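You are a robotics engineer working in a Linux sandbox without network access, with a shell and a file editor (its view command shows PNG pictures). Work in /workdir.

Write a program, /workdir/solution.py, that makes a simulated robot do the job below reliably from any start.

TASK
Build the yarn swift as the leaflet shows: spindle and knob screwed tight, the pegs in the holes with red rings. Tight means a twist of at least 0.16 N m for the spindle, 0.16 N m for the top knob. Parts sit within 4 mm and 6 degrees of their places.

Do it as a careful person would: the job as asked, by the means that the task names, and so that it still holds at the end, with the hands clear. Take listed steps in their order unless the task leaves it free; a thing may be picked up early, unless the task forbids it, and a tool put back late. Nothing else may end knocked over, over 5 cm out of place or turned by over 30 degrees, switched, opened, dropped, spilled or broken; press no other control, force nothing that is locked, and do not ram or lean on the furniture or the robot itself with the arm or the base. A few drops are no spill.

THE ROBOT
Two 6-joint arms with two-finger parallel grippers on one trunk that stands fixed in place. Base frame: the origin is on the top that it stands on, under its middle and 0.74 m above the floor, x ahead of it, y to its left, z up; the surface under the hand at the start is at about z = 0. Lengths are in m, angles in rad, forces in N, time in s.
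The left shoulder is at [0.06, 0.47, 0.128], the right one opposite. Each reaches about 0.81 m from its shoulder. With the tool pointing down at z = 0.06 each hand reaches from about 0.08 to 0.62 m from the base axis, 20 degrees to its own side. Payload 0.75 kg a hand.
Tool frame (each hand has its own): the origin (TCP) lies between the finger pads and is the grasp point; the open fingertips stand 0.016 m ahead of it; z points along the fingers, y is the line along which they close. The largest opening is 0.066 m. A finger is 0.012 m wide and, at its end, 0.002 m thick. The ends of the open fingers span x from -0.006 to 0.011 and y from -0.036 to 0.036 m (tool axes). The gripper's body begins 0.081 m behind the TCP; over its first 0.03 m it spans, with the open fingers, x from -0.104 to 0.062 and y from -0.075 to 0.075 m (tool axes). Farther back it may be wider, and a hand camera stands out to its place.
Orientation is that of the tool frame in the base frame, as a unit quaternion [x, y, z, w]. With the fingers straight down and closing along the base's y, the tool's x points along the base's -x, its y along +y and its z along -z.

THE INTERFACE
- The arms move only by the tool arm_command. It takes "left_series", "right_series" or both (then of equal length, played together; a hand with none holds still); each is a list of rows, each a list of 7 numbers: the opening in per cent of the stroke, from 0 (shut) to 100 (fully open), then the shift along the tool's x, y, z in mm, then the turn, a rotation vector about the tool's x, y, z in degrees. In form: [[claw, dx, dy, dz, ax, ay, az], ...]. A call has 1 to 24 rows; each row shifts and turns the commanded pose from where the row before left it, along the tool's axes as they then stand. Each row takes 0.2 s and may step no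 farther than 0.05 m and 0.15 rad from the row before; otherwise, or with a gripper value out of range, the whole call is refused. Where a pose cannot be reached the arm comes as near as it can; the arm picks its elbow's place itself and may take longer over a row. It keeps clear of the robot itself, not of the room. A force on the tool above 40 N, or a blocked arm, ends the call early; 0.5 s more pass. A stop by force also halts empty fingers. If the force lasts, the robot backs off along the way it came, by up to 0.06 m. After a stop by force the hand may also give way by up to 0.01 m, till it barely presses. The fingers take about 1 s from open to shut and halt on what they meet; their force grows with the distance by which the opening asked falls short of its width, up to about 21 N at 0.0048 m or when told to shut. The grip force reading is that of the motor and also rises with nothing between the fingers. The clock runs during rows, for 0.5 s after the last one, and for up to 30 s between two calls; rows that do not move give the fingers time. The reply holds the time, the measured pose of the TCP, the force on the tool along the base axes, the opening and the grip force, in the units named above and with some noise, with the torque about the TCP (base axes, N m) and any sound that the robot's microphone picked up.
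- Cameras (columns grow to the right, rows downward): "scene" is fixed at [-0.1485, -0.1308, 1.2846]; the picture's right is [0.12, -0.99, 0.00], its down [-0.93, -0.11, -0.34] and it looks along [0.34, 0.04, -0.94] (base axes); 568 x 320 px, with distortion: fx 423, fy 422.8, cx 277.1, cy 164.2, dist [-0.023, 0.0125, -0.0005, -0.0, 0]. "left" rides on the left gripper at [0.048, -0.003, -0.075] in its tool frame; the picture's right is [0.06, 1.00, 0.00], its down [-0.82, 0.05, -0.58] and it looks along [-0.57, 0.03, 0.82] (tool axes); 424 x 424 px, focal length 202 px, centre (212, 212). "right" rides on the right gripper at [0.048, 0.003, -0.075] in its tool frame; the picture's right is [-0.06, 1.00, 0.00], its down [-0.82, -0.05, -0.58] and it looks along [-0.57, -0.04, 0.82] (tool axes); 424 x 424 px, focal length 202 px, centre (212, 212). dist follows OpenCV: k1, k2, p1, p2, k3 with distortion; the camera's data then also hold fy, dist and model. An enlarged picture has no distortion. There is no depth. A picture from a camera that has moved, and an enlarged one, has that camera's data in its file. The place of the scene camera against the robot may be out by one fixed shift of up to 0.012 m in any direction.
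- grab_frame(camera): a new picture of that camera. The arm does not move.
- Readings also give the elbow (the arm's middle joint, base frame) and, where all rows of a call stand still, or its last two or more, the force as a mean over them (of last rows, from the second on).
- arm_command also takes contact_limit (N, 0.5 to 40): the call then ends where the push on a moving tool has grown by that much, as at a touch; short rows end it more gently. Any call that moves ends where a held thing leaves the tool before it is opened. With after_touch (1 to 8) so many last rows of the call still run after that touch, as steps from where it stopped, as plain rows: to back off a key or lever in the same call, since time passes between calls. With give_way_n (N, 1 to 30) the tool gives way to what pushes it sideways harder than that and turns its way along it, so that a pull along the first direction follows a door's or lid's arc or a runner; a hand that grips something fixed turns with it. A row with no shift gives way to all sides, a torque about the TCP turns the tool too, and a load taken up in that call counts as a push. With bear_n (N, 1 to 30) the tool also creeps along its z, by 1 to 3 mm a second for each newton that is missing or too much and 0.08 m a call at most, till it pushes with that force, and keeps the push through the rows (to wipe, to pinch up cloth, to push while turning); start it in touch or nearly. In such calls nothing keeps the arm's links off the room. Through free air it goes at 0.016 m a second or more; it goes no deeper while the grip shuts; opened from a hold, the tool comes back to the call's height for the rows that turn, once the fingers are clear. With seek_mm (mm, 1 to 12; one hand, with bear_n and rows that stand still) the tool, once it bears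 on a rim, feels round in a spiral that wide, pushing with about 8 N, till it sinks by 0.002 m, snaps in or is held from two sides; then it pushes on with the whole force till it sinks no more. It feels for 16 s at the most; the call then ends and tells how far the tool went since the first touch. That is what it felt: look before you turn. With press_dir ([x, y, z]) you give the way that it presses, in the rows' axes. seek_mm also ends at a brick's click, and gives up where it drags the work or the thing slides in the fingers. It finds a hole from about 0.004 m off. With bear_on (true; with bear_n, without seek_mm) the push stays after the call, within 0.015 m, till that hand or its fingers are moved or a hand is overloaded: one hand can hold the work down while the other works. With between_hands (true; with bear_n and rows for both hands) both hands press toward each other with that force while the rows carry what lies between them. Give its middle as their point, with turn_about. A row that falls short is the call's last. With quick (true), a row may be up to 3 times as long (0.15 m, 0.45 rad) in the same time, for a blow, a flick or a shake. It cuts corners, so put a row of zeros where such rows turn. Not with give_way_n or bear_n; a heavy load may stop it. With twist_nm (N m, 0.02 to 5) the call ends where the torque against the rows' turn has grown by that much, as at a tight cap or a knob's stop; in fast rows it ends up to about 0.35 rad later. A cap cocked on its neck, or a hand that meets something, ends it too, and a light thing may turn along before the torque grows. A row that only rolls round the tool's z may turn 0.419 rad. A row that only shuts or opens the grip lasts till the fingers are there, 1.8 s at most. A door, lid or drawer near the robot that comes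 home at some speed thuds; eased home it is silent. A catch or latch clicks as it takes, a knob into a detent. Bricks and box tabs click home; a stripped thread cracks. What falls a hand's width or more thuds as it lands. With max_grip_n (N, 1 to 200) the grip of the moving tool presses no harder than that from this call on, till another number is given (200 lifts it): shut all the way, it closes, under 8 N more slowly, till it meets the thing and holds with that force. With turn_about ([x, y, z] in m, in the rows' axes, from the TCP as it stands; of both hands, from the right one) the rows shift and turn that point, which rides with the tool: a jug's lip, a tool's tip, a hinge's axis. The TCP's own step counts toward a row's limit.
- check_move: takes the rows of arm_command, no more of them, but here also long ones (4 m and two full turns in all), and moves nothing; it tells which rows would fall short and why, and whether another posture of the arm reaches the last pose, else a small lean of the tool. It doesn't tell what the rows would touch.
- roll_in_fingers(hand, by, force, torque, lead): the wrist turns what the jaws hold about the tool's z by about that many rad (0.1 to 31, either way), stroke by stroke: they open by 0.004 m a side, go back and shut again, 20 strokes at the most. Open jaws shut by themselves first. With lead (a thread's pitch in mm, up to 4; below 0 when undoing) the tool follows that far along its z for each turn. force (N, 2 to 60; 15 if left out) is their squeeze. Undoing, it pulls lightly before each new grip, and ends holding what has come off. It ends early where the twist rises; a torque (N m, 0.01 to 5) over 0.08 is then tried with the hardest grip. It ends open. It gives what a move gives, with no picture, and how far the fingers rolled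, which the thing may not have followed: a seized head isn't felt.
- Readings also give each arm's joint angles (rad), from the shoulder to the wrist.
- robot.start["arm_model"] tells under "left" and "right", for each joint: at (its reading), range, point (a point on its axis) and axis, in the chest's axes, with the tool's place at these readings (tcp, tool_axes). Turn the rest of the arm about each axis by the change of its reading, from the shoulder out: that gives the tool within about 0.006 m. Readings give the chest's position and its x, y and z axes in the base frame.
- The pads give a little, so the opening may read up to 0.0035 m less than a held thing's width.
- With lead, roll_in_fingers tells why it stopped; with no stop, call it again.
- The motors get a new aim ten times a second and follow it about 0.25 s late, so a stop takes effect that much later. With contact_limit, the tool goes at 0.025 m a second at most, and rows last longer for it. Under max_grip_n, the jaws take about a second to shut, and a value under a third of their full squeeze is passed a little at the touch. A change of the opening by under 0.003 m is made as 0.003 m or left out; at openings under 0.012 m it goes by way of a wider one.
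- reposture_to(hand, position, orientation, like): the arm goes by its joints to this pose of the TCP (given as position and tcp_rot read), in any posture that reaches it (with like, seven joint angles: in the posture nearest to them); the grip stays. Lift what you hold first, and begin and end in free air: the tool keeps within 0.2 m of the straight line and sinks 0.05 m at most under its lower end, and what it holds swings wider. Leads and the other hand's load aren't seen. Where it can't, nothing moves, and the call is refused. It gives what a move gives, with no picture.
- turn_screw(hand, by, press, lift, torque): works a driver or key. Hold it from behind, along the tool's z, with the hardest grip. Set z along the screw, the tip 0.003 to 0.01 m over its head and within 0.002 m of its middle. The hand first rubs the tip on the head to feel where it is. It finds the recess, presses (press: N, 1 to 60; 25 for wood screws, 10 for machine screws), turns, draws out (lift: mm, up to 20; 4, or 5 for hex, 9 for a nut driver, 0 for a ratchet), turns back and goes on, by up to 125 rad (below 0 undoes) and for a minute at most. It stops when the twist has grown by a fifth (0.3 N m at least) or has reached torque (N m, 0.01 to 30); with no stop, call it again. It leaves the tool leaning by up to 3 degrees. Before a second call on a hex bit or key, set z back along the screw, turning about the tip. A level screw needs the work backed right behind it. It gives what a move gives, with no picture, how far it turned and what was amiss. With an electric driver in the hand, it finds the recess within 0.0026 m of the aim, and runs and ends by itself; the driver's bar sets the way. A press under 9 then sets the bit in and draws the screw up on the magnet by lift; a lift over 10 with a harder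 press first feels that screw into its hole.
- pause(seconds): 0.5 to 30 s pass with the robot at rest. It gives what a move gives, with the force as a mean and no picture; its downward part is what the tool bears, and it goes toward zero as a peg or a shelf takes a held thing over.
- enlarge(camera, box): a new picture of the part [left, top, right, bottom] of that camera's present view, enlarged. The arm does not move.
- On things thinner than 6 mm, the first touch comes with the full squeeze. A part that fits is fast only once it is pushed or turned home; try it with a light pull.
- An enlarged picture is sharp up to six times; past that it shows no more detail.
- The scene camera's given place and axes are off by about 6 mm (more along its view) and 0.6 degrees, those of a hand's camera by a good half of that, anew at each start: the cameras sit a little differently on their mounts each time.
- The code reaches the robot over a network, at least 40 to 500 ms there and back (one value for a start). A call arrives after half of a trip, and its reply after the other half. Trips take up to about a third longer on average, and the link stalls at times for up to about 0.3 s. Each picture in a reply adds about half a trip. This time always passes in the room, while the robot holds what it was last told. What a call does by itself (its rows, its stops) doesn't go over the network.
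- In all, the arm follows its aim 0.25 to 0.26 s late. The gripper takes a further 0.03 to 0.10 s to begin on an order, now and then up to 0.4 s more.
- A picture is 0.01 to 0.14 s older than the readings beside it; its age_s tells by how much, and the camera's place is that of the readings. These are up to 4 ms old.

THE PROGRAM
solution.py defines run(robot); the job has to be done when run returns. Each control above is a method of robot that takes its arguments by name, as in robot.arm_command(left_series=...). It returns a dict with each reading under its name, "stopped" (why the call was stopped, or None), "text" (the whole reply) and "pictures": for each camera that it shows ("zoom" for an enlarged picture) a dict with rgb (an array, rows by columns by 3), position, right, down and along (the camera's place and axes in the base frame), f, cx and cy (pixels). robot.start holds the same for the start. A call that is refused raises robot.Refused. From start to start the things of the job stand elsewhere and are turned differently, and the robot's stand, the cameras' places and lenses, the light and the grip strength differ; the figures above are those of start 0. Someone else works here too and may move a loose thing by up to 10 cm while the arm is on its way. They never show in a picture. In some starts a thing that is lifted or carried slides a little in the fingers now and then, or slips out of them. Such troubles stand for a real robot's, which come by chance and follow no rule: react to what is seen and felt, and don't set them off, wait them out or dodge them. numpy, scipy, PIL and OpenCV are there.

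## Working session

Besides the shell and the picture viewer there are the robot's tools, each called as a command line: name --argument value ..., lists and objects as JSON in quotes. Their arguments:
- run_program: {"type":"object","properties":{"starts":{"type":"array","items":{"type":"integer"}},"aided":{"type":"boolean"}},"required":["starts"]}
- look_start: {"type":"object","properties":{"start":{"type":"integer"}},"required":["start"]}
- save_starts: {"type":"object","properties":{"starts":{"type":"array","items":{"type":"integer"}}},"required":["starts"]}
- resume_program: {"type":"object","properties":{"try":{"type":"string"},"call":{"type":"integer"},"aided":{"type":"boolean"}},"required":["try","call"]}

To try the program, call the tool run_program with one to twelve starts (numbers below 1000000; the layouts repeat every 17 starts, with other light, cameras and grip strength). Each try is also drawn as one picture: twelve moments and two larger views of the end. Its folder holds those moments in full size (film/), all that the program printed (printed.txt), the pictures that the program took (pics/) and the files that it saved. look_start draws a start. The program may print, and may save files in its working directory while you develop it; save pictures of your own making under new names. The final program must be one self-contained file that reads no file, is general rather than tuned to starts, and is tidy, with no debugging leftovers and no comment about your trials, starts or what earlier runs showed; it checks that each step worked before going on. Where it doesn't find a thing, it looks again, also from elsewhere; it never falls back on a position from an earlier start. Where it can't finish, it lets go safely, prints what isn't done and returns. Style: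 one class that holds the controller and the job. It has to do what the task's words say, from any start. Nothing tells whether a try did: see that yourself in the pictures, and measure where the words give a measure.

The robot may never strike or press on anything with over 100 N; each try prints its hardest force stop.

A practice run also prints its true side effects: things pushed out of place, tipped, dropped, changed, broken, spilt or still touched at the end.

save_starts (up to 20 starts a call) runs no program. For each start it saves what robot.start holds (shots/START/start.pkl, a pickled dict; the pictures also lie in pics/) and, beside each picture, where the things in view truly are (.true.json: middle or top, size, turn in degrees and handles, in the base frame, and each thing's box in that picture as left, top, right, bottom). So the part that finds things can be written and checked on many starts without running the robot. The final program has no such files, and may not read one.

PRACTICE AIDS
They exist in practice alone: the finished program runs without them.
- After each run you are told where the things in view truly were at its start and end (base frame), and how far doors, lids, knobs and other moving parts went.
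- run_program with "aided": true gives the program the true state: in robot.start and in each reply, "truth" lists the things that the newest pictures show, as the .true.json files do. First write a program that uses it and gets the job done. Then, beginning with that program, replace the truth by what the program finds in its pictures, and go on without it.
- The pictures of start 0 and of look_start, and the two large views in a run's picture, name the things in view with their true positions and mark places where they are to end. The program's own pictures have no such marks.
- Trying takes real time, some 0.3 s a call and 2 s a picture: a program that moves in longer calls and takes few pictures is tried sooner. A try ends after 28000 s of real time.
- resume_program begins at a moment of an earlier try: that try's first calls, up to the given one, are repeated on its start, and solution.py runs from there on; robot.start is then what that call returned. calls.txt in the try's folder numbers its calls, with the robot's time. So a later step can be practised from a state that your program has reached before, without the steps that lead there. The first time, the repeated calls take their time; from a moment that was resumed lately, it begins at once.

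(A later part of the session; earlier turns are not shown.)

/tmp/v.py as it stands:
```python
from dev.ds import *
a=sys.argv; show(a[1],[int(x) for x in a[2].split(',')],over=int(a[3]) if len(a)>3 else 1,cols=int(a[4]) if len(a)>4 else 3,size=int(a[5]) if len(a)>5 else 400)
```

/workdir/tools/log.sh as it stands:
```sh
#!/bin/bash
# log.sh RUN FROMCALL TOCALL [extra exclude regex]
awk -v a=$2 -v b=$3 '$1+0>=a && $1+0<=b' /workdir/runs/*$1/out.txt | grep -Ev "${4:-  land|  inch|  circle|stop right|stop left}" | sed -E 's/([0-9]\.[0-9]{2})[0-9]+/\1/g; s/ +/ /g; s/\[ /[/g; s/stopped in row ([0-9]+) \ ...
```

run_program --starts '[63,75,76,79,81,85,86,87,88,89,91,94]'

```text
start 63: the program ran to its end; ended at 1527 s after 792 calls; force stops 0; side effects: none; picture: runs/034_start63/film.png
truly, at the start (base frame, m): swift foot middle [0.178, -0.056, 0.017], turned 94.0 degrees; thick washer middle [0.38, 0.304, 0.004], turned 21.0 degrees; pale arm middle [0.329, -0.011, 0.021], turned -92.0 degrees; dark arm middle [0.393, -0.013, 0.021], turned -92.0 degrees; yarn peg middle [0.205, 0.253, 0.061], turned 91.0 degrees; yarn peg middle [0.206, 0.153, 0.061], turned 91.0 degrees; yarn peg middle [0.163, -0.241, 0.061], turned 106.0 degrees; yarn peg middle [0.19, -0.337, 0.061], turned 106.0 degrees; spindle middle [0.112, 0.155, 0.015], turned 155.0 degrees; top knob middle [0.263, -0.274, 0.012], turned 36.0 degrees; spindle rack middle [0.205, 0.203, 0.012], turned -89.0 degrees; arm rest middle [0.361, -0.012, 0.006], turned -92.0 degrees; peg holder middle [0.176, -0.289, 0.012], turned -74.0 degrees; leaflet middle [0.549, -0.051, 0.133], turned -90.0 degrees
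truly, at the end (base frame, m): swift foot middle [0.18, -0.083, 0.017], turned 103.0 degrees; thick washer middle [0.18, -0.083, 0.06], turned 84.0 degrees; pale arm middle [0.18, -0.083, 0.073], turned -68.0 degrees; dark arm middle [0.18, -0.083, 0.073], turned 22.0 degrees; yarn peg middle [0.124, 0.056, 0.119], turned 1.0 degrees; yarn peg middle [0.041, -0.14, 0.119], turned 124.0 degrees; yarn peg middle [0.319, -0.026, 0.119], turned 103.0 degrees; yarn peg middle [0.236, -0.222, 0.119], turned 101.0 degrees; spindle middle [0.18, -0.083, 0.059], turned -35.0 degrees; top knob middle [0.18, -0.083, 0.095], turned 176.0 degrees; lid frame middle [0.313, 0.555, 0.015], turned -90.0 degrees; frame rest middle [0.313, 0.555, 0.005], turned -90.0 degrees; eye white middle [0.198, 0.529, 0.006], turned -90.0 degrees; iris middle [0.198, 0.63, 0.006], turned 90.0 degrees; thumb nut middle [0.403, 0.6, 0.006], turned 90.0 degrees; peg holder middle [0.175, -0.291, 0.012], turned -75.0 degrees
While setting a peg in the dark arm: the peg and its hole can't be made out

start 75: the program ran to its end; ended at 2239 s after 953 calls; force stops 0; side effects: none; picture: runs/034_start75/film.png
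truly, at the start (base frame, m): swift foot middle [0.188, -0.125, 0.017], turned 165.0 degrees; thick washer middle [0.279, 0.287, 0.004], turned 112.0 degrees; pale arm middle [0.398, -0.111, 0.021], turned -91.0 degrees; dark arm middle [0.462, -0.112, 0.021], turned -91.0 degrees; yarn peg middle [0.287, 0.157, 0.061], turned 106.0 degrees; yarn peg middle [0.315, 0.061, 0.061], turned 106.0 degrees; yarn peg middle [0.302, -0.291, 0.061], turned 95.0 degrees; yarn peg middle [0.311, -0.391, 0.061], turned 95.0 degrees; spindle middle [0.3, 0.002, 0.015], turned -9.0 degrees; top knob middle [0.223, -0.329, 0.012], turned 34.0 degrees; spindle rack middle [0.301, 0.109, 0.012], turned -74.0 degrees; arm rest middle [0.43, -0.111, 0.006], turned -91.0 degrees; leaflet middle [0.595, -0.1, 0.133], turned -90.0 degrees; peg holder middle [0.307, -0.341, 0.012], turned -85.0 degrees
truly, at the end (base frame, m): swift foot middle [0.182, -0.174, 0.017], turned 147.0 degrees; thick washer middle [0.182, -0.174, 0.06], turned 108.0 degrees; pale arm middle [0.182, -0.174, 0.073], turned 174.0 degrees; dark arm middle [0.182, -0.174, 0.073], turned -97.0 degrees; yarn peg middle [0.331, -0.191, 0.119], turned 61.0 degrees; yarn peg middle [0.033, -0.158, 0.119], turned -164.0 degrees; yarn peg middle [0.164, -0.323, 0.119], turned -114.0 degrees; yarn peg middle [0.201, -0.025, 0.119], turned 50.0 degrees; spindle middle [0.182, -0.174, 0.059], turned -133.0 degrees; top knob middle [0.182, -0.174, 0.095], turned -123.0 degrees; iris middle [0.248, 0.58, 0.006], turned 90.0 degrees; eye white middle [0.248, 0.479, 0.006], turned -90.0 degrees; lid frame middle [0.363, 0.505, 0.015], turned -90.0 degrees; frame rest middle [0.363, 0.505, 0.005], turned -90.0 degrees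; peg holder middle [0.253, -0.355, 0.012], turned -119.0 degrees; oval plate middle [0.296, 0.78, 0.026], turned -90.0 degrees
While putting on the spindle: the spindle slipped out of the right hand
While putting on the washer: the washer slipped out of the left hand
While putting on the pale arm: the pale arm slipped out of the right hand
While setting a peg in the pale arm: the peg slipped out of the right hand
While setting a peg in the pale arm: the peg slipped out of the right hand
While setting a peg in the dark arm: the right fingers met something

start 76: the program ran to its end; ended at 1967 s after 912 calls; force stops 0; side effects: none; picture: runs/034_start76/film.png
truly, at the start (base frame, m): swift foot middle [0.314, -0.141, 0.017], turned 175.0 degrees; thick washer middle [0.165, -0.046, 0.004], turned -35.0 degrees; pale arm middle [0.438, -0.134, 0.021], turned -89.0 degrees; dark arm middle [0.502, -0.134, 0.021], turned -89.0 degrees; yarn peg middle [0.343, 0.118, 0.061], turned 91.0 degrees; yarn peg middle [0.345, 0.018, 0.061], turned 91.0 degrees; yarn peg middle [0.269, -0.268, 0.061], turned 91.0 degrees; yarn peg middle [0.272, -0.368, 0.061], turned 91.0 degrees; spindle middle [0.302, 0.226, 0.015], turned -44.0 degrees; top knob middle [0.457, -0.382, 0.012], turned 104.0 degrees; spindle rack middle [0.344, 0.068, 0.012], turned -89.0 degrees; peg holder middle [0.271, -0.318, 0.012], turned -89.0 degrees; arm rest middle [0.47, -0.134, 0.006], turned -89.0 degrees; leaflet middle [0.641, -0.14, 0.133], turned -91.0 degrees; lid frame middle [0.413, 0.455, 0.015], turned -90.0 degrees; frame rest middle [0.413, 0.455, 0.005], turned -90.0 degrees
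truly, at the end (base frame, m): swift foot middle [0.3, -0.169, 0.017], turned 173.0 degrees; pale arm middle [0.3, -0.169, 0.073], turned -66.0 degrees; dark arm middle [0.3, -0.169, 0.073], turned -156.0 degrees; yarn peg middle [0.238, -0.032, 0.119], turned 42.0 degrees; yarn peg middle [0.361, -0.305, 0.119], turned 5.0 degrees; yarn peg middle [0.162, -0.229, 0.119], turned -157.0 degrees; yarn peg middle [0.437, -0.109, 0.119], turned 110.0 degrees; spindle middle [0.3, -0.169, 0.059], turned -79.0 degrees; iris middle [0.298, 0.53, 0.006], turned 90.0 degrees; eye white middle [0.298, 0.429, 0.006], turned -90.0 degrees; lid frame middle [0.413, 0.455, 0.015], turned -90.0 degrees; frame rest middle [0.413, 0.455, 0.005], turned -90.0 degrees; oval plate middle [0.346, 0.73, 0.026], turned -90.0 degrees; peg holder middle [0.266, -0.32, 0.012], turned -87.0 degrees; thumb nut middle [0.503, 0.56, 0.006], turned 90.0 degrees; thumb nut middle [0.503, 0.5, 0.006], turned 90.0 degrees
While putting on the washer: the washer slipped out of the right hand
While putting on the pale arm: the pale arm slipped out of the right hand
While putting on the dark arm: the dark arm slipped out of the right hand
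While setting a peg in the pale arm: the peg slipped out of the right hand
While setting a peg in the pale arm: the peg slipped out of the right hand

start 79: the program ran to its end; ended at 1796 s after 915 calls; force stops 0; side effects: none; picture: runs/034_start79/film.png
truly, at the start (base frame, m): swift foot middle [0.207, -0.074, 0.017], turned 88.0 degrees; thick washer middle [0.439, 0.219, 0.004], turned 41.0 degrees; pale arm middle [0.43, -0.112, 0.021], turned -89.0 degrees; dark arm middle [0.508, -0.092, 0.021], turned -90.0 degrees; yarn peg middle [0.21, 0.206, 0.061], turned 103.0 degrees; yarn peg middle [0.233, 0.109, 0.061], turned 103.0 degrees; yarn peg middle [0.336, -0.164, 0.061], turned 89.0 degrees; yarn peg middle [0.335, -0.264, 0.061], turned 89.0 degrees; spindle middle [0.19, 0.058, 0.015], turned 127.0 degrees; top knob middle [0.229, -0.219, 0.012], turned 134.0 degrees; peg holder middle [0.335, -0.214, 0.012], turned -91.0 degrees; spindle rack middle [0.221, 0.158, 0.012], turned -77.0 degrees; arm rest middle [0.475, -0.068, 0.006], turned -90.0 degrees; leaflet middle [0.648, -0.062, 0.133], turned -91.0 degrees
truly, at the end (base frame, m): swift foot middle [0.207, -0.095, 0.017], turned 86.0 degrees; pale arm middle [0.207, -0.095, 0.073], turned 112.0 degrees; dark arm middle [0.207, -0.095, 0.073], turned -158.0 degrees; yarn peg middle [0.21, 0.207, 0.061], turned 103.0 degrees; yarn peg middle [0.232, 0.11, 0.061], turned 103.0 degrees; yarn peg middle [0.336, -0.164, 0.061], turned 89.0 degrees; yarn peg middle [0.335, -0.264, 0.061], turned 89.0 degrees; spindle middle [0.207, -0.095, 0.059], turned 85.0 degrees; top knob middle [0.141, -0.291, 0.015], turned -48.0 degrees; eye white middle [0.298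, 0.529, 0.006], turned -90.0 degrees; iris middle [0.298, 0.63, 0.006], turned 90.0 degrees; lid frame middle [0.413, 0.555, 0.015], turned -90.0 degrees; frame rest middle [0.413, 0.555, 0.005], turned -90.0 degrees; thumb nut middle [0.503, 0.6, 0.006], turned 90.0 degrees; thumb nut middle [0.503, 0.66, 0.006], turned 90.0 degrees; oval plate middle [0.346, 0.83, 0.026], turned -90.0 degrees
While putting on the spindle: the spindle slipped out of the right hand
While putting on the washer: the washer slipped out of the left hand
While putting on the pale arm: the pale arm slipped out of the right hand
While putting on the dark arm: the dark arm slipped out of the right hand
While putting on the knob: the knob slipped out of the right hand
While putting on the knob: the knob is nowhere to be seen
While putting on the knob: the knob is nowhere to be seen
While putting on the knob: the knob is nowhere to be seen
While putting on the knob: the knob is nowhere to be seen
While putting on the knob: the knob is nowhere to be seen
While putting on the knob: the knob is nowhere to be seen
While putting on the knob: the knob is nowhere to be seen

start 81: the program ran to its end; ended at 2036 s after 956 calls; force stops 0; side effects: none; picture: runs/034_start81/film.png
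truly, at the start (base frame, m): swift foot middle [0.292, -0.251, 0.017], turned -69.0 degrees; thick washer middle [0.182, 0.088, 0.004], turned 117.0 degrees; pale arm middle [0.431, -0.257, 0.021], turned -93.0 degrees; dark arm middle [0.495, -0.26, 0.021], turned -93.0 degrees; yarn peg middle [0.311, 0.041, 0.061], turned 77.0 degrees; yarn peg middle [0.289, -0.057, 0.061], turned 77.0 degrees; yarn peg middle [0.296, -0.415, 0.061], turned 77.0 degrees; yarn peg middle [0.273, -0.513, 0.061], turned 77.0 degrees; spindle middle [0.241, -0.052, 0.02], turned 177.0 degrees; top knob middle [0.189, -0.568, 0.012], turned -117.0 degrees; peg holder middle [0.285, -0.464, 0.012], turned -103.0 degrees; lid frame middle [0.413, 0.355, 0.015], turned -90.0 degrees; iris middle [0.298, 0.43, 0.006], turned 90.0 degrees; thumb nut middle [0.503, 0.46, 0.006], turned 90.0 degrees; frame rest middle [0.413, 0.355, 0.005], turned -90.0 degrees; thumb nut middle [0.503, 0.4, 0.006], turned 90.0 degrees
truly, at the end (base frame, m): swift foot middle [0.271, -0.285, 0.017], turned -74.0 degrees; thick washer middle [0.271, -0.285, 0.06], turned -157.0 degrees; pale arm middle [0.271, -0.284, 0.073], turned -118.0 degrees; dark arm middle [0.271, -0.285, 0.073], turned -28.0 degrees; yarn peg middle [0.342, -0.152, 0.119], turned 55.0 degrees; yarn peg middle [0.404, -0.354, 0.118], turned -144.0 degrees; yarn peg middle [0.202, -0.417, 0.119], turned 156.0 degrees; yarn peg middle [0.183, -0.464, 0.009], turned 166.0 degrees; spindle middle [0.271, -0.285, 0.059], turned -148.0 degrees; top knob middle [0.271, -0.285, 0.095], turned -95.0 degrees; peg holder middle [0.285, -0.464, 0.012], turned -103.0 degrees; oval plate middle [0.346, 0.63, 0.026], turned -90.0 degrees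; iris middle [0.298, 0.43, 0.006], turned 90.0 degrees; eye white middle [0.298, 0.329, 0.006], turned -90.0 degrees; lid frame middle [0.413, 0.355, 0.015], turned -90.0 degrees; frame rest middle [0.413, 0.355, 0.005], turned -90.0 degrees
While putting on the spindle: the spindle slipped out of the right hand
While putting on the pale arm: the pale arm slipped out of the right hand
While putting on the dark arm: the dark arm slipped out of the right hand
While putting on the knob: the right fingers met something
While putting on the knob: the right fingers met something
While putting on the knob: the right fingers met something
While putting on the knob: the knob slipped out of the right hand
While setting a peg in the pale arm: the peg slipped out of the right hand
While setting a peg in the pale arm: the peg slipped out of the right hand
While setting a peg in the dark arm: there is no room to take the peg
While setting a peg in the dark arm: there is no room to take the peg
While setting a peg in the dark arm: there is no room to take the peg
While setting a peg in the dark arm: there is no room to take the peg
While setting a peg in the dark arm: there is no room to take the peg
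While setting a peg in the dark arm: there is no room to take the peg

start 85: the program ran to its end; ended at 368 s after 159 calls; force stops 0; side effects: swift spindle is still touched; picture: runs/034_start85/film.png
truly, at the start (base frame, m): swift foot middle [0.237, -0.147, 0.017], turned 88.0 degrees; thick washer middle [0.53, 0.14, 0.004], turned -84.0 degrees; pale arm middle [0.417, -0.111, 0.021], turned -86.0 degrees; dark arm middle [0.481, -0.106, 0.021], turned -86.0 degrees; yarn peg middle [0.304, 0.094, 0.061], turned 70.0 degrees; yarn peg middle [0.27, 0.0, 0.061], turned 70.0 degrees; yarn peg middle [0.244, -0.303, 0.061], turned 115.0 degrees; yarn peg middle [0.287, -0.394, 0.061], turned 115.0 degrees; spindle middle [0.253, 0.215, 0.015], turned -112.0 degrees; top knob middle [0.389, -0.392, 0.012], turned -100.0 degrees; spindle rack middle [0.287, 0.047, 0.012], turned -110.0 degrees; arm rest middle [0.449, -0.108, 0.006], turned -86.0 degrees; peg holder middle [0.266, -0.349, 0.012], turned -65.0 degrees; leaflet middle [0.638, -0.136, 0.133], turned -87.0 degrees
truly, at the end (base frame, m): swift foot middle [0.237, -0.147, 0.017], turned 88.0 degrees; thick washer middle [0.53, 0.14, 0.004], turned -84.0 degrees; pale arm middle [0.417, -0.111, 0.021], turned -86.0 degrees; dark arm middle [0.481, -0.106, 0.021], turned -86.0 degrees; yarn peg middle [0.304, 0.094, 0.061], turned 70.0 degrees; yarn peg middle [0.27, 0.0, 0.061], turned 70.0 degrees; yarn peg middle [0.244, -0.303, 0.061], turned 115.0 degrees; spindle middle [0.273, 0.087, 0.238], turned -141.0 degrees; top knob middle [0.389, -0.392, 0.012], turned -100.0 degrees; spindle rack middle [0.287, 0.047, 0.012], turned -110.0 degrees; eye white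 middle [0.298, 0.429, 0.006], turned -90.0 degrees; lid frame middle [0.413, 0.455, 0.015], turned -90.0 degrees
While putting on the spindle: the spindle is no longer where it was
While putting on the spindle: the spindle is no longer where it was
While putting on the spindle: the spindle is no longer where it was
While putting on the spindle: the spindle is no longer where it was
While putting on the spindle: the spindle is no longer where it was
While putting on the spindle: the spindle is no longer where it was
While putting on the spindle: the spindle is no longer where it was
While putting on the spindle: the spindle is no longer where it was

start 86: the program ran to its end; ended at 1519 s after 725 calls; force stops 0; side effects: none; picture: runs/034_start86/film.png
truly, at the start (base frame, m): swift foot middle [0.269, -0.144, 0.017], turned -108.0 degrees; thick washer middle [0.099, -0.085, 0.004], turned 175.0 degrees; pale arm middle [0.426, -0.11, 0.021], turned -93.0 degrees; dark arm middle [0.487, -0.342, 0.016], turned 91.0 degrees; yarn peg middle [0.297, 0.117, 0.061], turned 99.0 degrees; yarn peg middle [0.313, 0.018, 0.061], turned 99.0 degrees; yarn peg middle [0.258, -0.303, 0.061], turned 114.0 degrees; yarn peg middle [0.298, -0.395, 0.061], turned 114.0 degrees; spindle middle [0.406, 0.176, 0.015], turned 12.0 degrees; top knob middle [0.369, -0.433, 0.012], turned 13.0 degrees; spindle rack middle [0.305, 0.067, 0.012], turned -81.0 degrees; peg holder middle [0.278, -0.349, 0.012], turned -66.0 degrees; arm rest middle [0.457, -0.111, 0.006], turned -93.0 degrees; leaflet middle [0.632, -0.158, 0.133], turned -92.0 degrees
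truly, at the end (base frame, m): swift foot middle [0.264, -0.192, 0.017], turned -117.0 degrees; pale arm middle [0.264, -0.192, 0.073], turned -147.0 degrees; dark arm middle [0.265, -0.192, 0.073], turned -57.0 degrees; yarn peg middle [0.346, -0.318, 0.119], turned 59.0 degrees; yarn peg middle [0.183, -0.066, 0.119], turned 119.0 degrees; yarn peg middle [0.391, -0.111, 0.119], turned 122.0 degrees; yarn peg middle [0.138, -0.273, 0.119], turned 90.0 degrees; spindle middle [0.264, -0.192, 0.059], turned -71.0 degrees; top knob middle [0.264, -0.192, 0.095], turned -138.0 degrees; iris middle [0.298, 0.53, 0.006], turned 90.0 degrees; eye white middle [0.298, 0.429, 0.006], turned -90.0 degrees; lid frame middle [0.413, 0.455, 0.015], turned -90.0 degrees; peg holder middle [0.276, -0.35, 0.012], turned -66.0 degrees; frame rest middle [0.413, 0.455, 0.005], turned -90.0 degrees; oval plate middle [0.346, 0.73, 0.026], turned -90.0 degrees; thumb nut middle [0.503, 0.56, 0.006], turned 90.0 degrees
While setting a peg in the pale arm: the peg and its hole can't be made out
While setting a peg in the dark arm: a peg is not where it was in its rack

start 87: the program ran to its end; ended at 1397 s after 718 calls; force stops 0; side effects: none; picture: runs/034_start87/film.png
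truly, at the start (base frame, m): swift foot middle [0.221, -0.179, 0.017], turned -176.0 degrees; thick washer middle [0.439, 0.036, 0.004], turned -97.0 degrees; pale arm middle [0.412, -0.023, 0.015], turned 85.0 degrees; dark arm middle [0.503, -0.112, 0.021], turned -93.0 degrees; yarn peg middle [0.288, 0.047, 0.061], turned 107.0 degrees; yarn peg middle [0.317, -0.049, 0.061], turned 107.0 degrees; yarn peg middle [0.34, -0.317, 0.061], turned 74.0 degrees; yarn peg middle [0.313, -0.413, 0.061], turned 74.0 degrees; spindle middle [0.308, 0.179, 0.015], turned -179.0 degrees; top knob middle [0.414, -0.49, 0.012], turned 30.0 degrees; spindle rack middle [0.303, -0.001, 0.012], turned -73.0 degrees; peg holder middle [0.327, -0.365, 0.012], turned -106.0 degrees; arm rest middle [0.471, -0.111, 0.006], turned -93.0 degrees; leaflet middle [0.649, -0.146, 0.133], turned -91.0 degrees; eye white middle [0.298, 0.429, 0.006], turned -90.0 degrees
truly, at the end (base frame, m): swift foot middle [0.205, -0.224, 0.017], turned -178.0 degrees; pale arm middle [0.205, -0.223, 0.073], turned 82.0 degrees; dark arm middle [0.205, -0.223, 0.073], turned -9.0 degrees; yarn peg middle [0.057, -0.199, 0.119], turned 166.0 degrees; yarn peg middle [0.353, -0.248, 0.119], turned 88.0 degrees; yarn peg middle [0.227, -0.075, 0.119], turned 114.0 degrees; yarn peg middle [0.183, -0.372, 0.119], turned 98.0 degrees; spindle middle [0.205, -0.224, 0.059], turned -15.0 degrees; top knob middle [0.205, -0.224, 0.095], turned -126.0 degrees; iris middle [0.298, 0.53, 0.006], turned 90.0 degrees; eye white middle [0.298, 0.429, 0.006], turned -90.0 degrees; peg holder middle [0.327, -0.365, 0.012], turned -106.0 degrees; lid frame middle [0.413, 0.455, 0.015], turned -90.0 degrees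; frame rest middle [0.413, 0.455, 0.005], turned -90.0 degrees; oval plate middle [0.346, 0.73, 0.026], turned -90.0 degrees; thumb nut middle [0.503, 0.56, 0.006], turned 90.0 degrees
While putting on the spindle: the thread of the spindle does not catch

start 88: the program ran to its end; ended at 1264 s after 626 calls; force stops 0; side effects: none; picture: runs/034_start88/film.png
truly, at the start (base frame, m): swift foot middle [0.199, -0.082, 0.017], turned -98.0 degrees; thick washer middle [0.413, 0.193, 0.004], turned 162.0 degrees; pale arm middle [0.322, -0.142, 0.021], turned -92.0 degrees; dark arm middle [0.386, -0.145, 0.021], turned -92.0 degrees; yarn peg middle [0.121, 0.148, 0.061], turned 111.0 degrees; yarn peg middle [0.157, 0.055, 0.061], turned 111.0 degrees; yarn peg middle [0.228, -0.22, 0.061], turned 93.0 degrees; yarn peg middle [0.232, -0.32, 0.061], turned 93.0 degrees; spindle middle [0.136, 0.278, 0.015], turned 35.0 degrees; top knob middle [0.141, -0.213, 0.012], turned -96.0 degrees; arm rest middle [0.354, -0.143, 0.006], turned -92.0 degrees; peg holder middle [0.23, -0.27, 0.012], turned -87.0 degrees; spindle rack middle [0.139, 0.101, 0.012], turned -69.0 degrees; leaflet middle [0.546, -0.073, 0.133], turned -92.0 degrees
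truly, at the end (base frame, m): swift foot middle [0.191, -0.114, 0.017], turned -96.0 degrees; thick washer middle [0.191, -0.114, 0.06], turned 80.0 degrees; pale arm middle [0.191, -0.113, 0.073], turned -145.0 degrees; dark arm middle [0.191, -0.114, 0.073], turned 125.0 degrees; yarn peg middle [0.105, 0.009, 0.119], turned 95.0 degrees; yarn peg middle [0.278, -0.236, 0.119], turned -6.0 degrees; yarn peg middle [0.314, -0.027, 0.119], turned 122.0 degrees; yarn peg middle [0.069, -0.2, 0.119], turned -157.0 degrees; spindle middle [0.191, -0.114, 0.059], turned -39.0 degrees; top knob middle [0.191, -0.114, 0.095], turned -10.0 degrees; lid frame middle [0.313, 0.555, 0.015], turned -90.0 degrees; frame rest middle [0.313, 0.555, 0.005], turned -90.0 degrees; eye white middle [0.198, 0.529, 0.006], turned -90.0 degrees; iris middle [0.198, 0.63, 0.006], turned 90.0 degrees; thumb nut middle [0.403, 0.6, 0.006], turned 90.0 degrees; thumb nut middle [0.403, 0.66, 0.006], turned 90.0 degrees

start 89: the program ran to its end; ended at 1929 s after 958 calls; force stops 0; side effects: none; picture: runs/034_start89/film.png
truly, at the start (base frame, m): swift foot middle [0.196, -0.141, 0.017], turned 34.0 degrees; thick washer middle [0.399, 0.0, 0.004], turned -165.0 degrees; pale arm middle [0.335, -0.15, 0.021], turned -90.0 degrees; dark arm middle [0.399, -0.15, 0.021], turned -90.0 degrees; yarn peg middle [0.141, 0.115, 0.061], turned 95.0 degrees; yarn peg middle [0.15, 0.016, 0.061], turned 95.0 degrees; yarn peg middle [0.243, -0.313, 0.061], turned 100.0 degrees; yarn peg middle [0.261, -0.411, 0.061], turned 100.0 degrees; spindle middle [0.317, 0.138, 0.015], turned -80.0 degrees; top knob middle [0.144, -0.305, 0.012], turned -96.0 degrees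; spindle rack middle [0.146, 0.066, 0.012], turned -85.0 degrees; arm rest middle [0.367, -0.15, 0.006], turned -90.0 degrees; peg holder middle [0.252, -0.362, 0.012], turned -80.0 degrees; leaflet middle [0.536, -0.162, 0.133], turned -92.0 degrees
truly, at the end (base frame, m): swift foot middle [0.19, -0.186, 0.017], turned 39.0 degrees; pale arm middle [0.19, -0.186, 0.073], turned -146.0 degrees; dark arm middle [0.19, -0.186, 0.073], turned 125.0 degrees; yarn peg middle [0.105, -0.063, 0.119], turned 125.0 degrees; yarn peg middle [0.275, -0.31, 0.119], turned 158.0 degrees; yarn peg middle [0.314, -0.102, 0.119], turned 113.0 degrees; yarn peg middle [0.067, -0.271, 0.119], turned -145.0 degrees; spindle middle [0.19, -0.186, 0.059], turned -43.0 degrees; top knob middle [0.19, -0.186, 0.095], turned 38.0 degrees; lid frame middle [0.313, 0.455, 0.015], turned -90.0 degrees; iris middle [0.198, 0.53, 0.006], turned 90.0 degrees; frame rest middle [0.313, 0.455, 0.005], turned -90.0 degrees; eye white middle [0.198, 0.429, 0.006], turned -90.0 degrees; thumb nut middle [0.403, 0.56, 0.006], turned 90.0 degrees; thumb nut middle [0.403, 0.5, 0.006], turned 90.0 degrees; peg holder middle [0.251, -0.365, 0.012], turned -80.0 degrees
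While putting on the spindle: the spindle does not find its thread
While putting on the spindle: the spindle does not find its thread
While putting on the knob: the right fingers met something
While putting on the knob: the right fingers met something
While setting a peg in the pale arm: the peg and its hole can't be made out
While setting a peg in the pale arm: a peg is not where it was in its rack

start 91: the program ran to its end; ended at 1401 s after 707 calls; force stops 0; side effects: none; picture: runs/034_start91/film.png
truly, at the start (base frame, m): swift foot middle [0.234, -0.088, 0.017], turned -93.0 degrees; thick washer middle [0.535, 0.091, 0.004], turned 118.0 degrees; pale arm middle [0.358, -0.064, 0.021], turned -92.0 degrees; dark arm middle [0.422, -0.066, 0.021], turned -92.0 degrees; yarn peg middle [0.187, 0.191, 0.061], turned 101.0 degrees; yarn peg middle [0.206, 0.093, 0.061], turned 101.0 degrees; yarn peg middle [0.21, -0.269, 0.061], turned 113.0 degrees; yarn peg middle [0.249, -0.361, 0.061], turned 113.0 degrees; spindle middle [0.361, 0.175, 0.015], turned -104.0 degrees; top knob middle [0.369, -0.418, 0.012], turned -24.0 degrees; spindle rack middle [0.196, 0.142, 0.012], turned -79.0 degrees; arm rest middle [0.39, -0.065, 0.006], turned -92.0 degrees; peg holder middle [0.229, -0.315, 0.012], turned -67.0 degrees; leaflet middle [0.586, -0.223, 0.133], turned -92.0 degrees; eye white middle [0.248, 0.479, 0.006], turned -90.0 degrees; lid frame middle [0.363, 0.505, 0.015], turned -90.0 degrees
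truly, at the end (base frame, m): swift foot middle [0.255, -0.11, 0.017], turned -94.0 degrees; pale arm middle [0.255, -0.111, 0.073], turned 127.0 degrees; dark arm middle [0.255, -0.11, 0.073], turned 37.0 degrees; yarn peg middle [0.375, -0.021, 0.119], turned 115.0 degrees; yarn peg middle [0.135, -0.201, 0.119], turned 144.0 degrees; yarn peg middle [0.165, 0.01, 0.119], turned -175.0 degrees; yarn peg middle [0.345, -0.231, 0.119], turned 122.0 degrees; spindle middle [0.255, -0.11, 0.059], turned -67.0 degrees; top knob middle [0.255, -0.11, 0.095], turned -171.0 degrees; iris middle [0.248, 0.58, 0.006], turned 90.0 degrees; eye white middle [0.248, 0.479, 0.006], turned -90.0 degrees; lid frame middle [0.363, 0.505, 0.015], turned -90.0 degrees; frame rest middle [0.363, 0.505, 0.005], turned -90.0 degrees; thumb nut middle [0.453, 0.55, 0.006], turned 90.0 degrees; peg holder middle [0.228, -0.316, 0.012], turned -67.0 degrees; oval plate middle [0.296, 0.78, 0.026], turned -90.0 degrees
While tightening the knob: the knob has left its place

start 94: the program ran to its end; ended at 2531 s after 1048 calls; force stops 0; side effects: plate leaflet was pushed out of place; picture: runs/034_start94/film.png
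truly, at the start (base frame, m): swift foot middle [0.17, -0.121, 0.017], turned -70.0 degrees; thick washer middle [0.11, 0.23, 0.004], turned -90.0 degrees; pale arm middle [0.307, -0.168, 0.021], turned -91.0 degrees; dark arm middle [0.371, -0.169, 0.021], turned -91.0 degrees; yarn peg middle [0.203, 0.209, 0.061], turned 94.0 degrees; yarn peg middle [0.21, 0.109, 0.061], turned 94.0 degrees; yarn peg middle [0.148, -0.297, 0.061], turned 109.0 degrees; yarn peg middle [0.182, -0.391, 0.061], turned 109.0 degrees; spindle middle [0.253, 0.219, 0.015], turned 81.0 degrees; top knob middle [0.294, -0.416, 0.012], turned 128.0 degrees; spindle rack middle [0.206, 0.159, 0.012], turned -86.0 degrees; leaflet middle [0.544, -0.207, 0.133], turned -88.0 degrees; arm rest middle [0.339, -0.169, 0.006], turned -91.0 degrees; peg holder middle [0.165, -0.344, 0.012], turned -71.0 degrees
truly, at the end (base frame, m): swift foot middle [0.169, -0.172, 0.017], turned -87.0 degrees; pale arm middle [0.169, -0.172, 0.073], turned 85.0 degrees; dark arm middle [0.169, -0.172, 0.073], turned 176.0 degrees; yarn peg middle [0.18, -0.023, 0.119], turned 40.0 degrees; yarn peg middle [0.157, -0.322, 0.119], turned 119.0 degrees; yarn peg middle [0.319, -0.183, 0.115], turned 32.0 degrees; yarn peg middle [0.114, -0.296, 0.061], turned 131.0 degrees; spindle middle [0.169, -0.172, 0.059], turned 45.0 degrees; top knob middle [0.169, -0.172, 0.095], turned -24.0 degrees; arm rest middle [0.338, -0.169, 0.006], turned -90.0 degrees; leaflet middle [0.544, -0.207, 0.133], turned -88.0 degrees; lid frame middle [0.313, 0.505, 0.015], turned -90.0 degrees; frame rest middle [0.313, 0.505, 0.005], turned -90.0 degrees; eye white middle [0.198, 0.479, 0.006], turned -90.0 degrees;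 thumb nut middle [0.403, 0.55, 0.006], turned 90.0 degrees; thumb nut middle [0.403, 0.61, 0.006], turned 90.0 degrees
While setting a peg in the dark arm: the peg could not be measured
While setting a peg in the dark arm: the peg could not be measured
While setting a peg in the dark arm: the peg could not be measured
While setting a peg in the dark arm: the peg could not be measured
While setting a peg in the dark arm: the peg could not be measured
While setting a peg in the dark arm: the peg could not be measured
While setting a peg in the dark arm: the peg could not be measured
While setting a peg in the dark arm: the peg could not be measured
```

```bash
cd /workdir; tools/log.sh 034_start85 62 159 | head -50; grep -n "=====\|TROUBLE\|DROP\|EXC" runs/034_start94/out.txt | cut -c1-120; grep -ihH "leant\|thud\|crack\|passed its limit" runs/034*/replies.txt | sed -E 's/\(.(left|right).*\) \[/[/' | cut -c1-200
```

```text
62 102 calibration 29 7273 6187 [[-23.3 -2.1 6. 11.2 36.6 11.4 -1.9 -0.2 2.3 -3.8 -0.8 0. ]
62 102 detect foot 0.72 [234.5 -150.1 17.4 -0.1 1.1]
62 102 detect rack 0.76 [288.5 42.1 12.7 69.2 1.6]
62 102 detect peg 0.49 [270.3 -4.4 61.2 55.5 0.9]
62 102 detect peg 0.65 [305.9 88.9 61. 69.1 1. ]
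62 102 detect rack 0.73 [259.1 -351.8 12.2 114.2 2. ]
62 102 detect peg 0.6 [279.3 -397.3 60.4 120.5 0.3]
62 102 detect peg 0.65 [238.3 -306. 61. 116.1 0.4]
62 102 detect pale arm 0.62 [415.8 -116.9 20.9 93. 1.3]
62 102 detect dark arm 0.67 [479.7 -113.3 20.6 92.9 1.6]
62 102 detect spindle 0.48 [256.9 210.9 15.8 -22.3 89.9]
62 102 detect knob 0.61 [379.7 -397.5 8.5 -6.3 1.9]
62 102 detect washer 0.61 [531.5 130.7 5.6 -0. 3.8]
62 102 ===== putting on the spindle real 207 cpu 21
67 134 swift 0.65 [-0.5 -0.16 0.69 0. ]
72 147 detect spindle 0.45 [258.1 210.5 14.8 -17.2 89.8]
72 147 way spindle left right 2.6
75 155 last look spindle 0.41 [0.04 1.64 0.72 1.12 -0.15 -0. ]
78 162 reached [-1.16 0.5 -0.95]
79 164 gap spindle 28.2
81 166 in hand spindle 0.26 [2.55 -0.01 -0.54 0. -3.53 -0.03]
85 177 last look spindle 0.17 [0.7 3.45 -1.98 3.49 -1.26 -3.84]
85 177 TROUBLE the spindle is no longer where it was
85 177 ===== putting on the spindle real 292 cpu 26
92 192 swift 0.72 [0.63 -0.03 -0.3 0. ]
92 192 way spindle left right 2.1
97 207 last look spindle 0.12 [-1.59 -1.27 -1.89 -1.73 0.03 0.8 ]
97 207 TROUBLE the spindle is no longer where it was
97 207 ===== putting on the spindle real 340 cpu 29
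104 222 swift 0.66 [-0.26 0.31 0.14 0. ]
104 222 way spindle left right 2.1
108 236 last look spindle 0.21 [4.35 1.01 -6.41 -1.26 -1.94 1.25]
108 236 TROUBLE the spindle is no longer where it was
108 236 ===== putting on the spindle real 386 cpu 31
114 248 swift 0.72 [0.04 -0.41 -0.36 0. ]
114 248 way spindle left right 2.4
118 260 last look spindle 0.15 [1.35 -2.78 2.88 0.2 1.52 -0.39]
118 260 TROUBLE the spindle is no longer where it was
118 260 ===== putting on the spindle real 424 cpu 33
124 275 swift 0.7 [0.06 0.31 0.4 0. ]
124 275 way spindle left right 2.4
128 286 last look spindle 0.23 [3.65 4.06 -4.06 2.48 -0.29 -0.86]
128 286 TROUBLE the spindle is no longer where it was
128 286 ===== putting on the spindle real 463 cpu 36
134 300 swift 0.74 [-0.28 0.03 -0.35 0. ]
134 300 way spindle left right 2.4
138 312 last look spindle 0.11 [0.32 -1.55 -4.32 -2.57 -0.33 1.48]
138 312 TROUBLE the spindle is no longer where it was
138 312 ===== putting on the spindle real 498 cpu 38
144 324 swift 0.69 [0.12 0.08 -0.09 0. ]
1:0 0 ===== finding the parts real 0 cpu 0
16:62 110 ===== putting on the spindle real 241 cpu 29
55:150 337 ===== tightening the spindle real 527 cpu 48
116:238 534 ===== putting on the washer real 806 cpu 52
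132:281 618 ===== putting on the pale arm real 947 cpu 56
151:333 750 ===== putting on the dark arm real 1196 cpu 103
168:373 824 ===== putting on the knob real 1300 cpu 115
190:416 907 ===== tightening the knob real 1428 cpu 120
249:501 1098 ===== setting a peg in the pale arm real 1738 cpu 124
270:549 1198 ===== setting a peg in the pale arm real 1859 cpu 135
287:586 1268 ===== setting a peg in the dark arm real 1942 cpu 142
299:636 1410 TROUBLE the peg could not be measured
300:636 1410 ===== setting a peg in the dark arm real 2137 cpu 191
312:684 1547 TROUBLE the peg could not be measured
313:684 1547 ===== setting a peg in the dark arm real 2327 cpu 243
327:738 1705 TROUBLE the peg could not be measured
328:738 1705 ===== setting a peg in the dark arm real 2541 cpu 301
342:794 1853 TROUBLE the peg could not be measured
343:794 1853 ===== setting a peg in the dark arm real 2734 cpu 335
361:836 1945 ===== setting a peg in the dark arm real 2868 cpu 347
375:891 2086 TROUBLE the peg could not be measured
376:891 2086 ===== setting a peg in the dark arm real 3073 cpu 376
390:943 2239 TROUBLE the peg could not be measured
391:943 2239 ===== setting a peg in the dark arm real 3238 cpu 410
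406:999 2390 TROUBLE the peg could not be measured
407:999 2390 ===== setting a peg in the dark arm real 3400 cpu 452
421:1048 2530 TROUBLE the peg could not be measured
422:1048 2530 ===== setting a peg in the dark arm real 3575 cpu 488
runs/034_start75/replies.txt:292 arm_command 701.9 ['heard: thud']
runs/034_start75/replies.txt:380 arm_command 919.9 ['heard: thud']
runs/034_start76/replies.txt:303 arm_command 657.1 ['heard: thud']
runs/034_start76/replies.txt:492 arm_command 1117.1 ['heard: thud']
runs/034_start76/replies.txt:696 arm_command 1528.5 ['heard: thud']
runs/034_start79/replies.txt:339 arm_command 689.6 ['heard: thud']
runs/034_start81/replies.txt:541 arm_command 1180.3 ['heard: thud']
runs/034_start81/replies.txt:716 arm_command 1516.8 ['heard: thud']
runs/034_start94/replies.txt:603 arm_command 1309.1 ['the left wrist leant on something, up to 6 N']
runs/034_start94/replies.txt:605 arm_command 1313.0 ['the left wrist leant on something, up to 5 N']
```

```bash
cd /workdir; tools/py /tmp/v.py 034_start85 70,72,75,81,85,97 1 3 450; tools/log.sh 034_start94 586 700; awk '$1>=597 && $1<=607' runs/034_start94/replies.txt | cut -c1-150
```

```text
586 1268 ===== setting a peg in the dark arm real 1942 cpu 142
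594 1284 swift 0.58 [0.1 -0.47 -0.06 -0.45]
600 1300 detect peg 0.36 [341.6 487.3 9.3 -96. 85.6]
600 1300 search peg
608 1318 detect peg 0.5 [329.2 450.1 10.3 162.4 92.2]
612 1335 detect peg 0.38 [329.8 450. 8.9 71. 93.2]
612 1335 search peg
620 1353 detect peg 0.48 [334.5 460.6 11.7 161.5 89.1]
624 1372 detect peg 0.37 [333.2 459.5 10.5 77.7 90.5]
624 1372 search peg
632 1391 detect peg 0.42 [310.4 446.8 44.9 -2.6 134.4]
636 1410 detect peg 0.27 [311.5 448.2 44.3 -92.5 133.9]
636 1410 TROUBLE the peg could not be measured
636 1410 ===== setting a peg in the dark arm real 2137 cpu 191
643 1425 swift 0.59 [-0.13 -0.16 0.13 0.03]
648 1438 detect peg 0.4 [289.1 451. 11.9 88.6 91.1]
648 1438 search peg
656 1454 detect peg 0.47 [292.5 451.7 8.9 -160.5 89.7]
660 1472 detect peg 0.4 [292.9 451.2 9.7 111.5 91.2]
660 1472 search peg
668 1488 detect peg 0.41 [321.8 444.9 20.4 151. 108.6]
672 1512 detect peg 0.39 [323.8 447.4 7.3 150.9 85.7]
672 1512 search peg
680 1528 detect peg 0.41 [319.6 447. 7.9 147. 92.8]
684 1547 detect peg 0.34 [322.3 444. 8.3 58.9 91.7]
684 1547 TROUBLE the peg could not be measured
684 1547 ===== setting a peg in the dark arm real 2327 cpu 243
691 1563 swift 0.57 [0.25 0.55 -0.06 -0.08]
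691 1563 search peg
700 1585 detect peg 0.49 [230.2 226.2 41.8 146.3 40. ]
597 arm_command 1296.4 ('left', [0.3746, 0.4097, 0.0704], [-1.2, -0.9, 0.8], [0.02, -0.02, 0.07], 0.066) []
598 enlarge None ['2.10 times; it has an f, cx and cy of its own']
599 arm_command 1300.4 ('left', [0.426, 0.4957, 0.0695], [-4.3, 0.1, 0.4], [0.01, -0.03, -0.06], 0.066) []
600 enlarge None ['2.12 times; it has an f, cx and cy of its own']
601 arm_command 1304.9 ('left', [0.4313, 0.4085, 0.126], [0.1, -0.4, -1.5], [-0.04, -0.09, -0.01], 0.066) []
602 grab_frame None ['taken']
603 arm_command 1309.1 ('left', [0.4255, 0.5758, 0.1358], [1.0, -1.8, -2.5], [-0.18, 0.45, -0.66], 0.066) ['the left wrist leant on something, up to 6
604 grab_frame None ['taken']
605 arm_command 1313.0 ('left', [0.2968, 0.4516, 0.177], [2.9, -0.2, 0.5], [0.01, 0.07, 0.02], 0.066) ['the left wrist leant on something, up to 5 N']
606 grab_frame None ['taken']
607 arm_command 1317.7 ('left', [0.274, 0.5512, 0.1575], [-0.1, -0.6, -0.1], [0.07, 0.03, -0.03], 0.066) []
```

View /workdir/view/a.png

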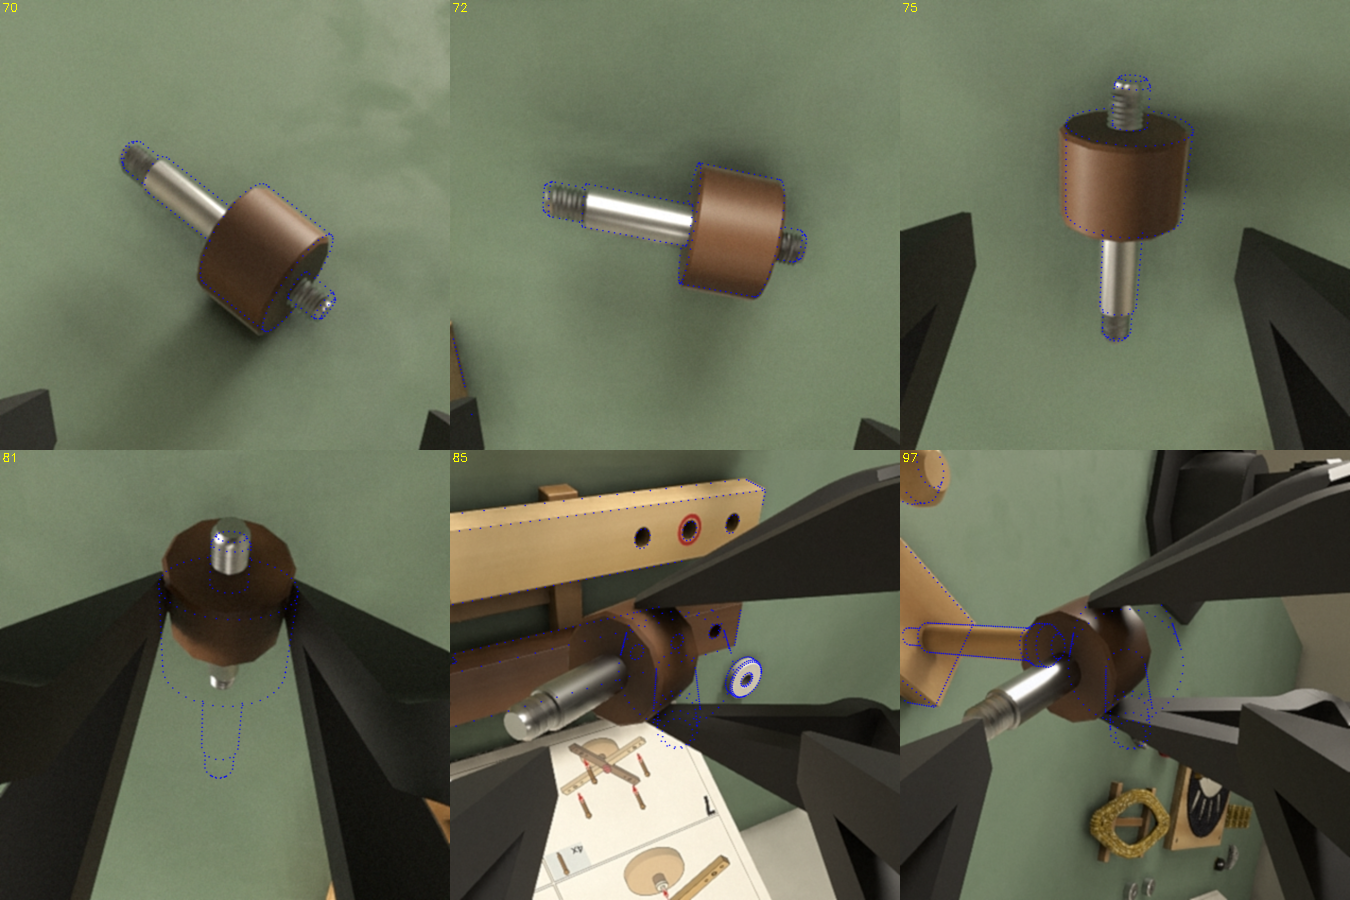

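```bash
cd /workdir; tools/log.sh 034_start94 0 62; tools/log.sh 034_start94 501 586; tools/log.sh 034_start94 794 860
```

```text
0 0 ===== finding the parts real 0 cpu 0
62 110 calibration 29 3936 3198 [[-1. 0.9 7.7 26.2 -49. -34.3 -0.7 0.5 4.8 -1.8 3. 1.3]
 [20.7 4.9 3.1 -36. 6.3 54.5 -2. -0.8 2. -5.9 -3.9 -1. ]]
62 110 detect foot 0.73 [173.3 -121.4 16.6 -3. 1.3]
62 110 detect rack 0.71 [207.5 159.7 11.4 94.4 1.5]
62 110 detect peg 0.73 [211.3 110. 60.2 94.9 0.6]
62 110 detect peg 0.66 [203.5 209.4 60.3 89.7 0.5]
62 110 detect rack 0.25 [322.3 -141. 6.9 86.8 3.1]
62 110 detect pale arm 0.64 [311.8 -166.4 20. 89.9 1. ]
62 110 detect dark arm 0.63 [375.6 -166.8 18.3 90. 0.9]
62 110 detect spindle 0.58 [253.6 220.1 13.4 171. 90.4]
62 110 detect knob 0.61 [299.8 -413.5 8.7 -8.5 2.8]
62 110 detect washer 0.64 [109.8 229.5 3.2 -0. 1.2]
62 110 detect peg 0.49 [341.7 492.2 7.1 176.6 85. ]
62 110 detect peg 0.54 [290.8 451.5 14.1 -158.8 89.5]
62 110 ===== putting on the spindle real 241 cpu 29
501 1098 ===== setting a peg in the pale arm real 1738 cpu 124
508 1106 swift 0.61 [-5.35 3.67 0.46 -15.16]
510 1112 rings pale arm -1 0.83 [0.15 0.87 0.17]
512 1116 rings pale arm 1 0.85 [0.14 0.7 0.13]
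514 1120 rings dark arm -1 0.74 [0.13 0.73 0.2 ]
516 1123 rings dark arm 1 0.79 [0.2 0.77 0.16]
523 1144 detect peg 0.7 [210.9 109.9 59.8 98.9 0.3]
523 1144 way peg right right 1.0
528 1158 last look peg 0.65 [0.27 0.61 1.71 0.24 -0. -0.01]
531 1166 reached [1.88 0.52 0.43]
532 1168 gap peg 19.4
534 1170 in hand peg 0.61 [-1.58 0.29 -0.7 1.64 -1.03 -0.03]
538 1175 in hand peg 0.68 [-2.14 0.13 0.6 1.66 -0.73 -0.03]
538 1175 sight 0.74 [-0.04 0.14 -0.5 ] [-0.17 -0.01 0.07]
542 1184 peg 0.66 0.65 [1. -0.09 -4.18] [-0.55 -0.54 12.88]
544 1190 peg 0.69 0.63 [-1.38 0.25 0.28] [-1.21 0.51 10.13]
546 1193 peg 0.67 0.63 [-0.5 0.62 -6.09] [-0.46 -0.01 2.21]
549 1198 ===== setting a peg in the pale arm real 1859 cpu 135
556 1206 swift 0.6 [0.26 0.18 -0.42 -0.15]
562 1226 detect peg 0.66 [201.8 207.7 60.4 81.7 0.3]
562 1226 way peg left left 0.7
565 1231 last look peg 0.7 [0.23 0.05 0.43 -0.16 0.02 0.01]
568 1239 reached [0.61 0.57 0.88]
569 1240 gap peg 19.4
571 1242 in hand peg 0.73 [-0.45 0.32 -1.1 0.68 -1.23 -0. ]
575 1246 in hand peg 0.71 [-0.5 0.29 -1.08 0.71 -1.18 -0. ]
575 1246 sight 0.73 [0.61 -0.1 1.02] [-0.03 0.08 0.11]
579 1255 peg 0.64 0.73 [1.13 -0.24 -4.75] [-0.42 0.1 14.78]
581 1261 peg 0.66 0.72 [1.52 0.09 -0.63] [-0.14 0.45 8.96]
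583 1263 peg 0.68 0.68 [1.67 -0.06 -2.12] [0.11 -0.23 0.7 ]
586 1268 ===== setting a peg in the dark arm real 1942 cpu 142
794 1853 detect peg 0.39 [345.3 -82. 8.3 -89.4 90. ]
794 1853 TROUBLE the peg could not be measured
794 1853 ===== setting a peg in the dark arm real 2734 cpu 335
800 1864 swift 0.58 [0.13 -0.23 0.1 -0.04]
800 1864 search peg
808 1884 detect peg 0.67 [73.3 -206.3 33.1 119. 69.1]
813 1902 detect peg 0.59 [72.6 -207.4 61.1 111.5 0.4]
813 1902 way peg right right 0.9
816 1907 last look peg 0.58 [1.62 1.16 -1.54 0.15 -0.37 -6.01]
818 1913 reached [1.82 1.93 0.36]
819 1914 gap peg 19.4
821 1916 in hand peg 0.6 [-2. 0.28 -2.22 2.58 -2.41 -0.19]
825 1922 in hand peg 0.71 [-2.35 0.28 -1.59 2.19 -0.33 -0.22]
825 1922 sight 0.75 [-0.2 0.42 -3.01] [-0.15 -1.71 -0.5 ]
829 1931 peg 0.7 0.71 [-0.76 1.12 -7.06] [-0.52 -0.95 16.83]
831 1937 peg 0.27 0.69 [0.07 -1.71 -0.38] [-2.73 2.11 8.97]
833 1940 peg 0.42 0.68 [0.13 1.15 0. ] [-1.96 0.49 -1.38]
836 1945 ===== setting a peg in the dark arm real 2868 cpu 347
843 1953 swift 0.5 [-0.11 0.41 -0.5 0.6 ]
843 1953 search peg
852 1980 detect peg 0.54 [237.3 206.6 32.5 10.2 78.3]
856 1993 detect peg 0.11 [236.6 207.7 31. 99.7 78.4]
856 1993 search peg
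```

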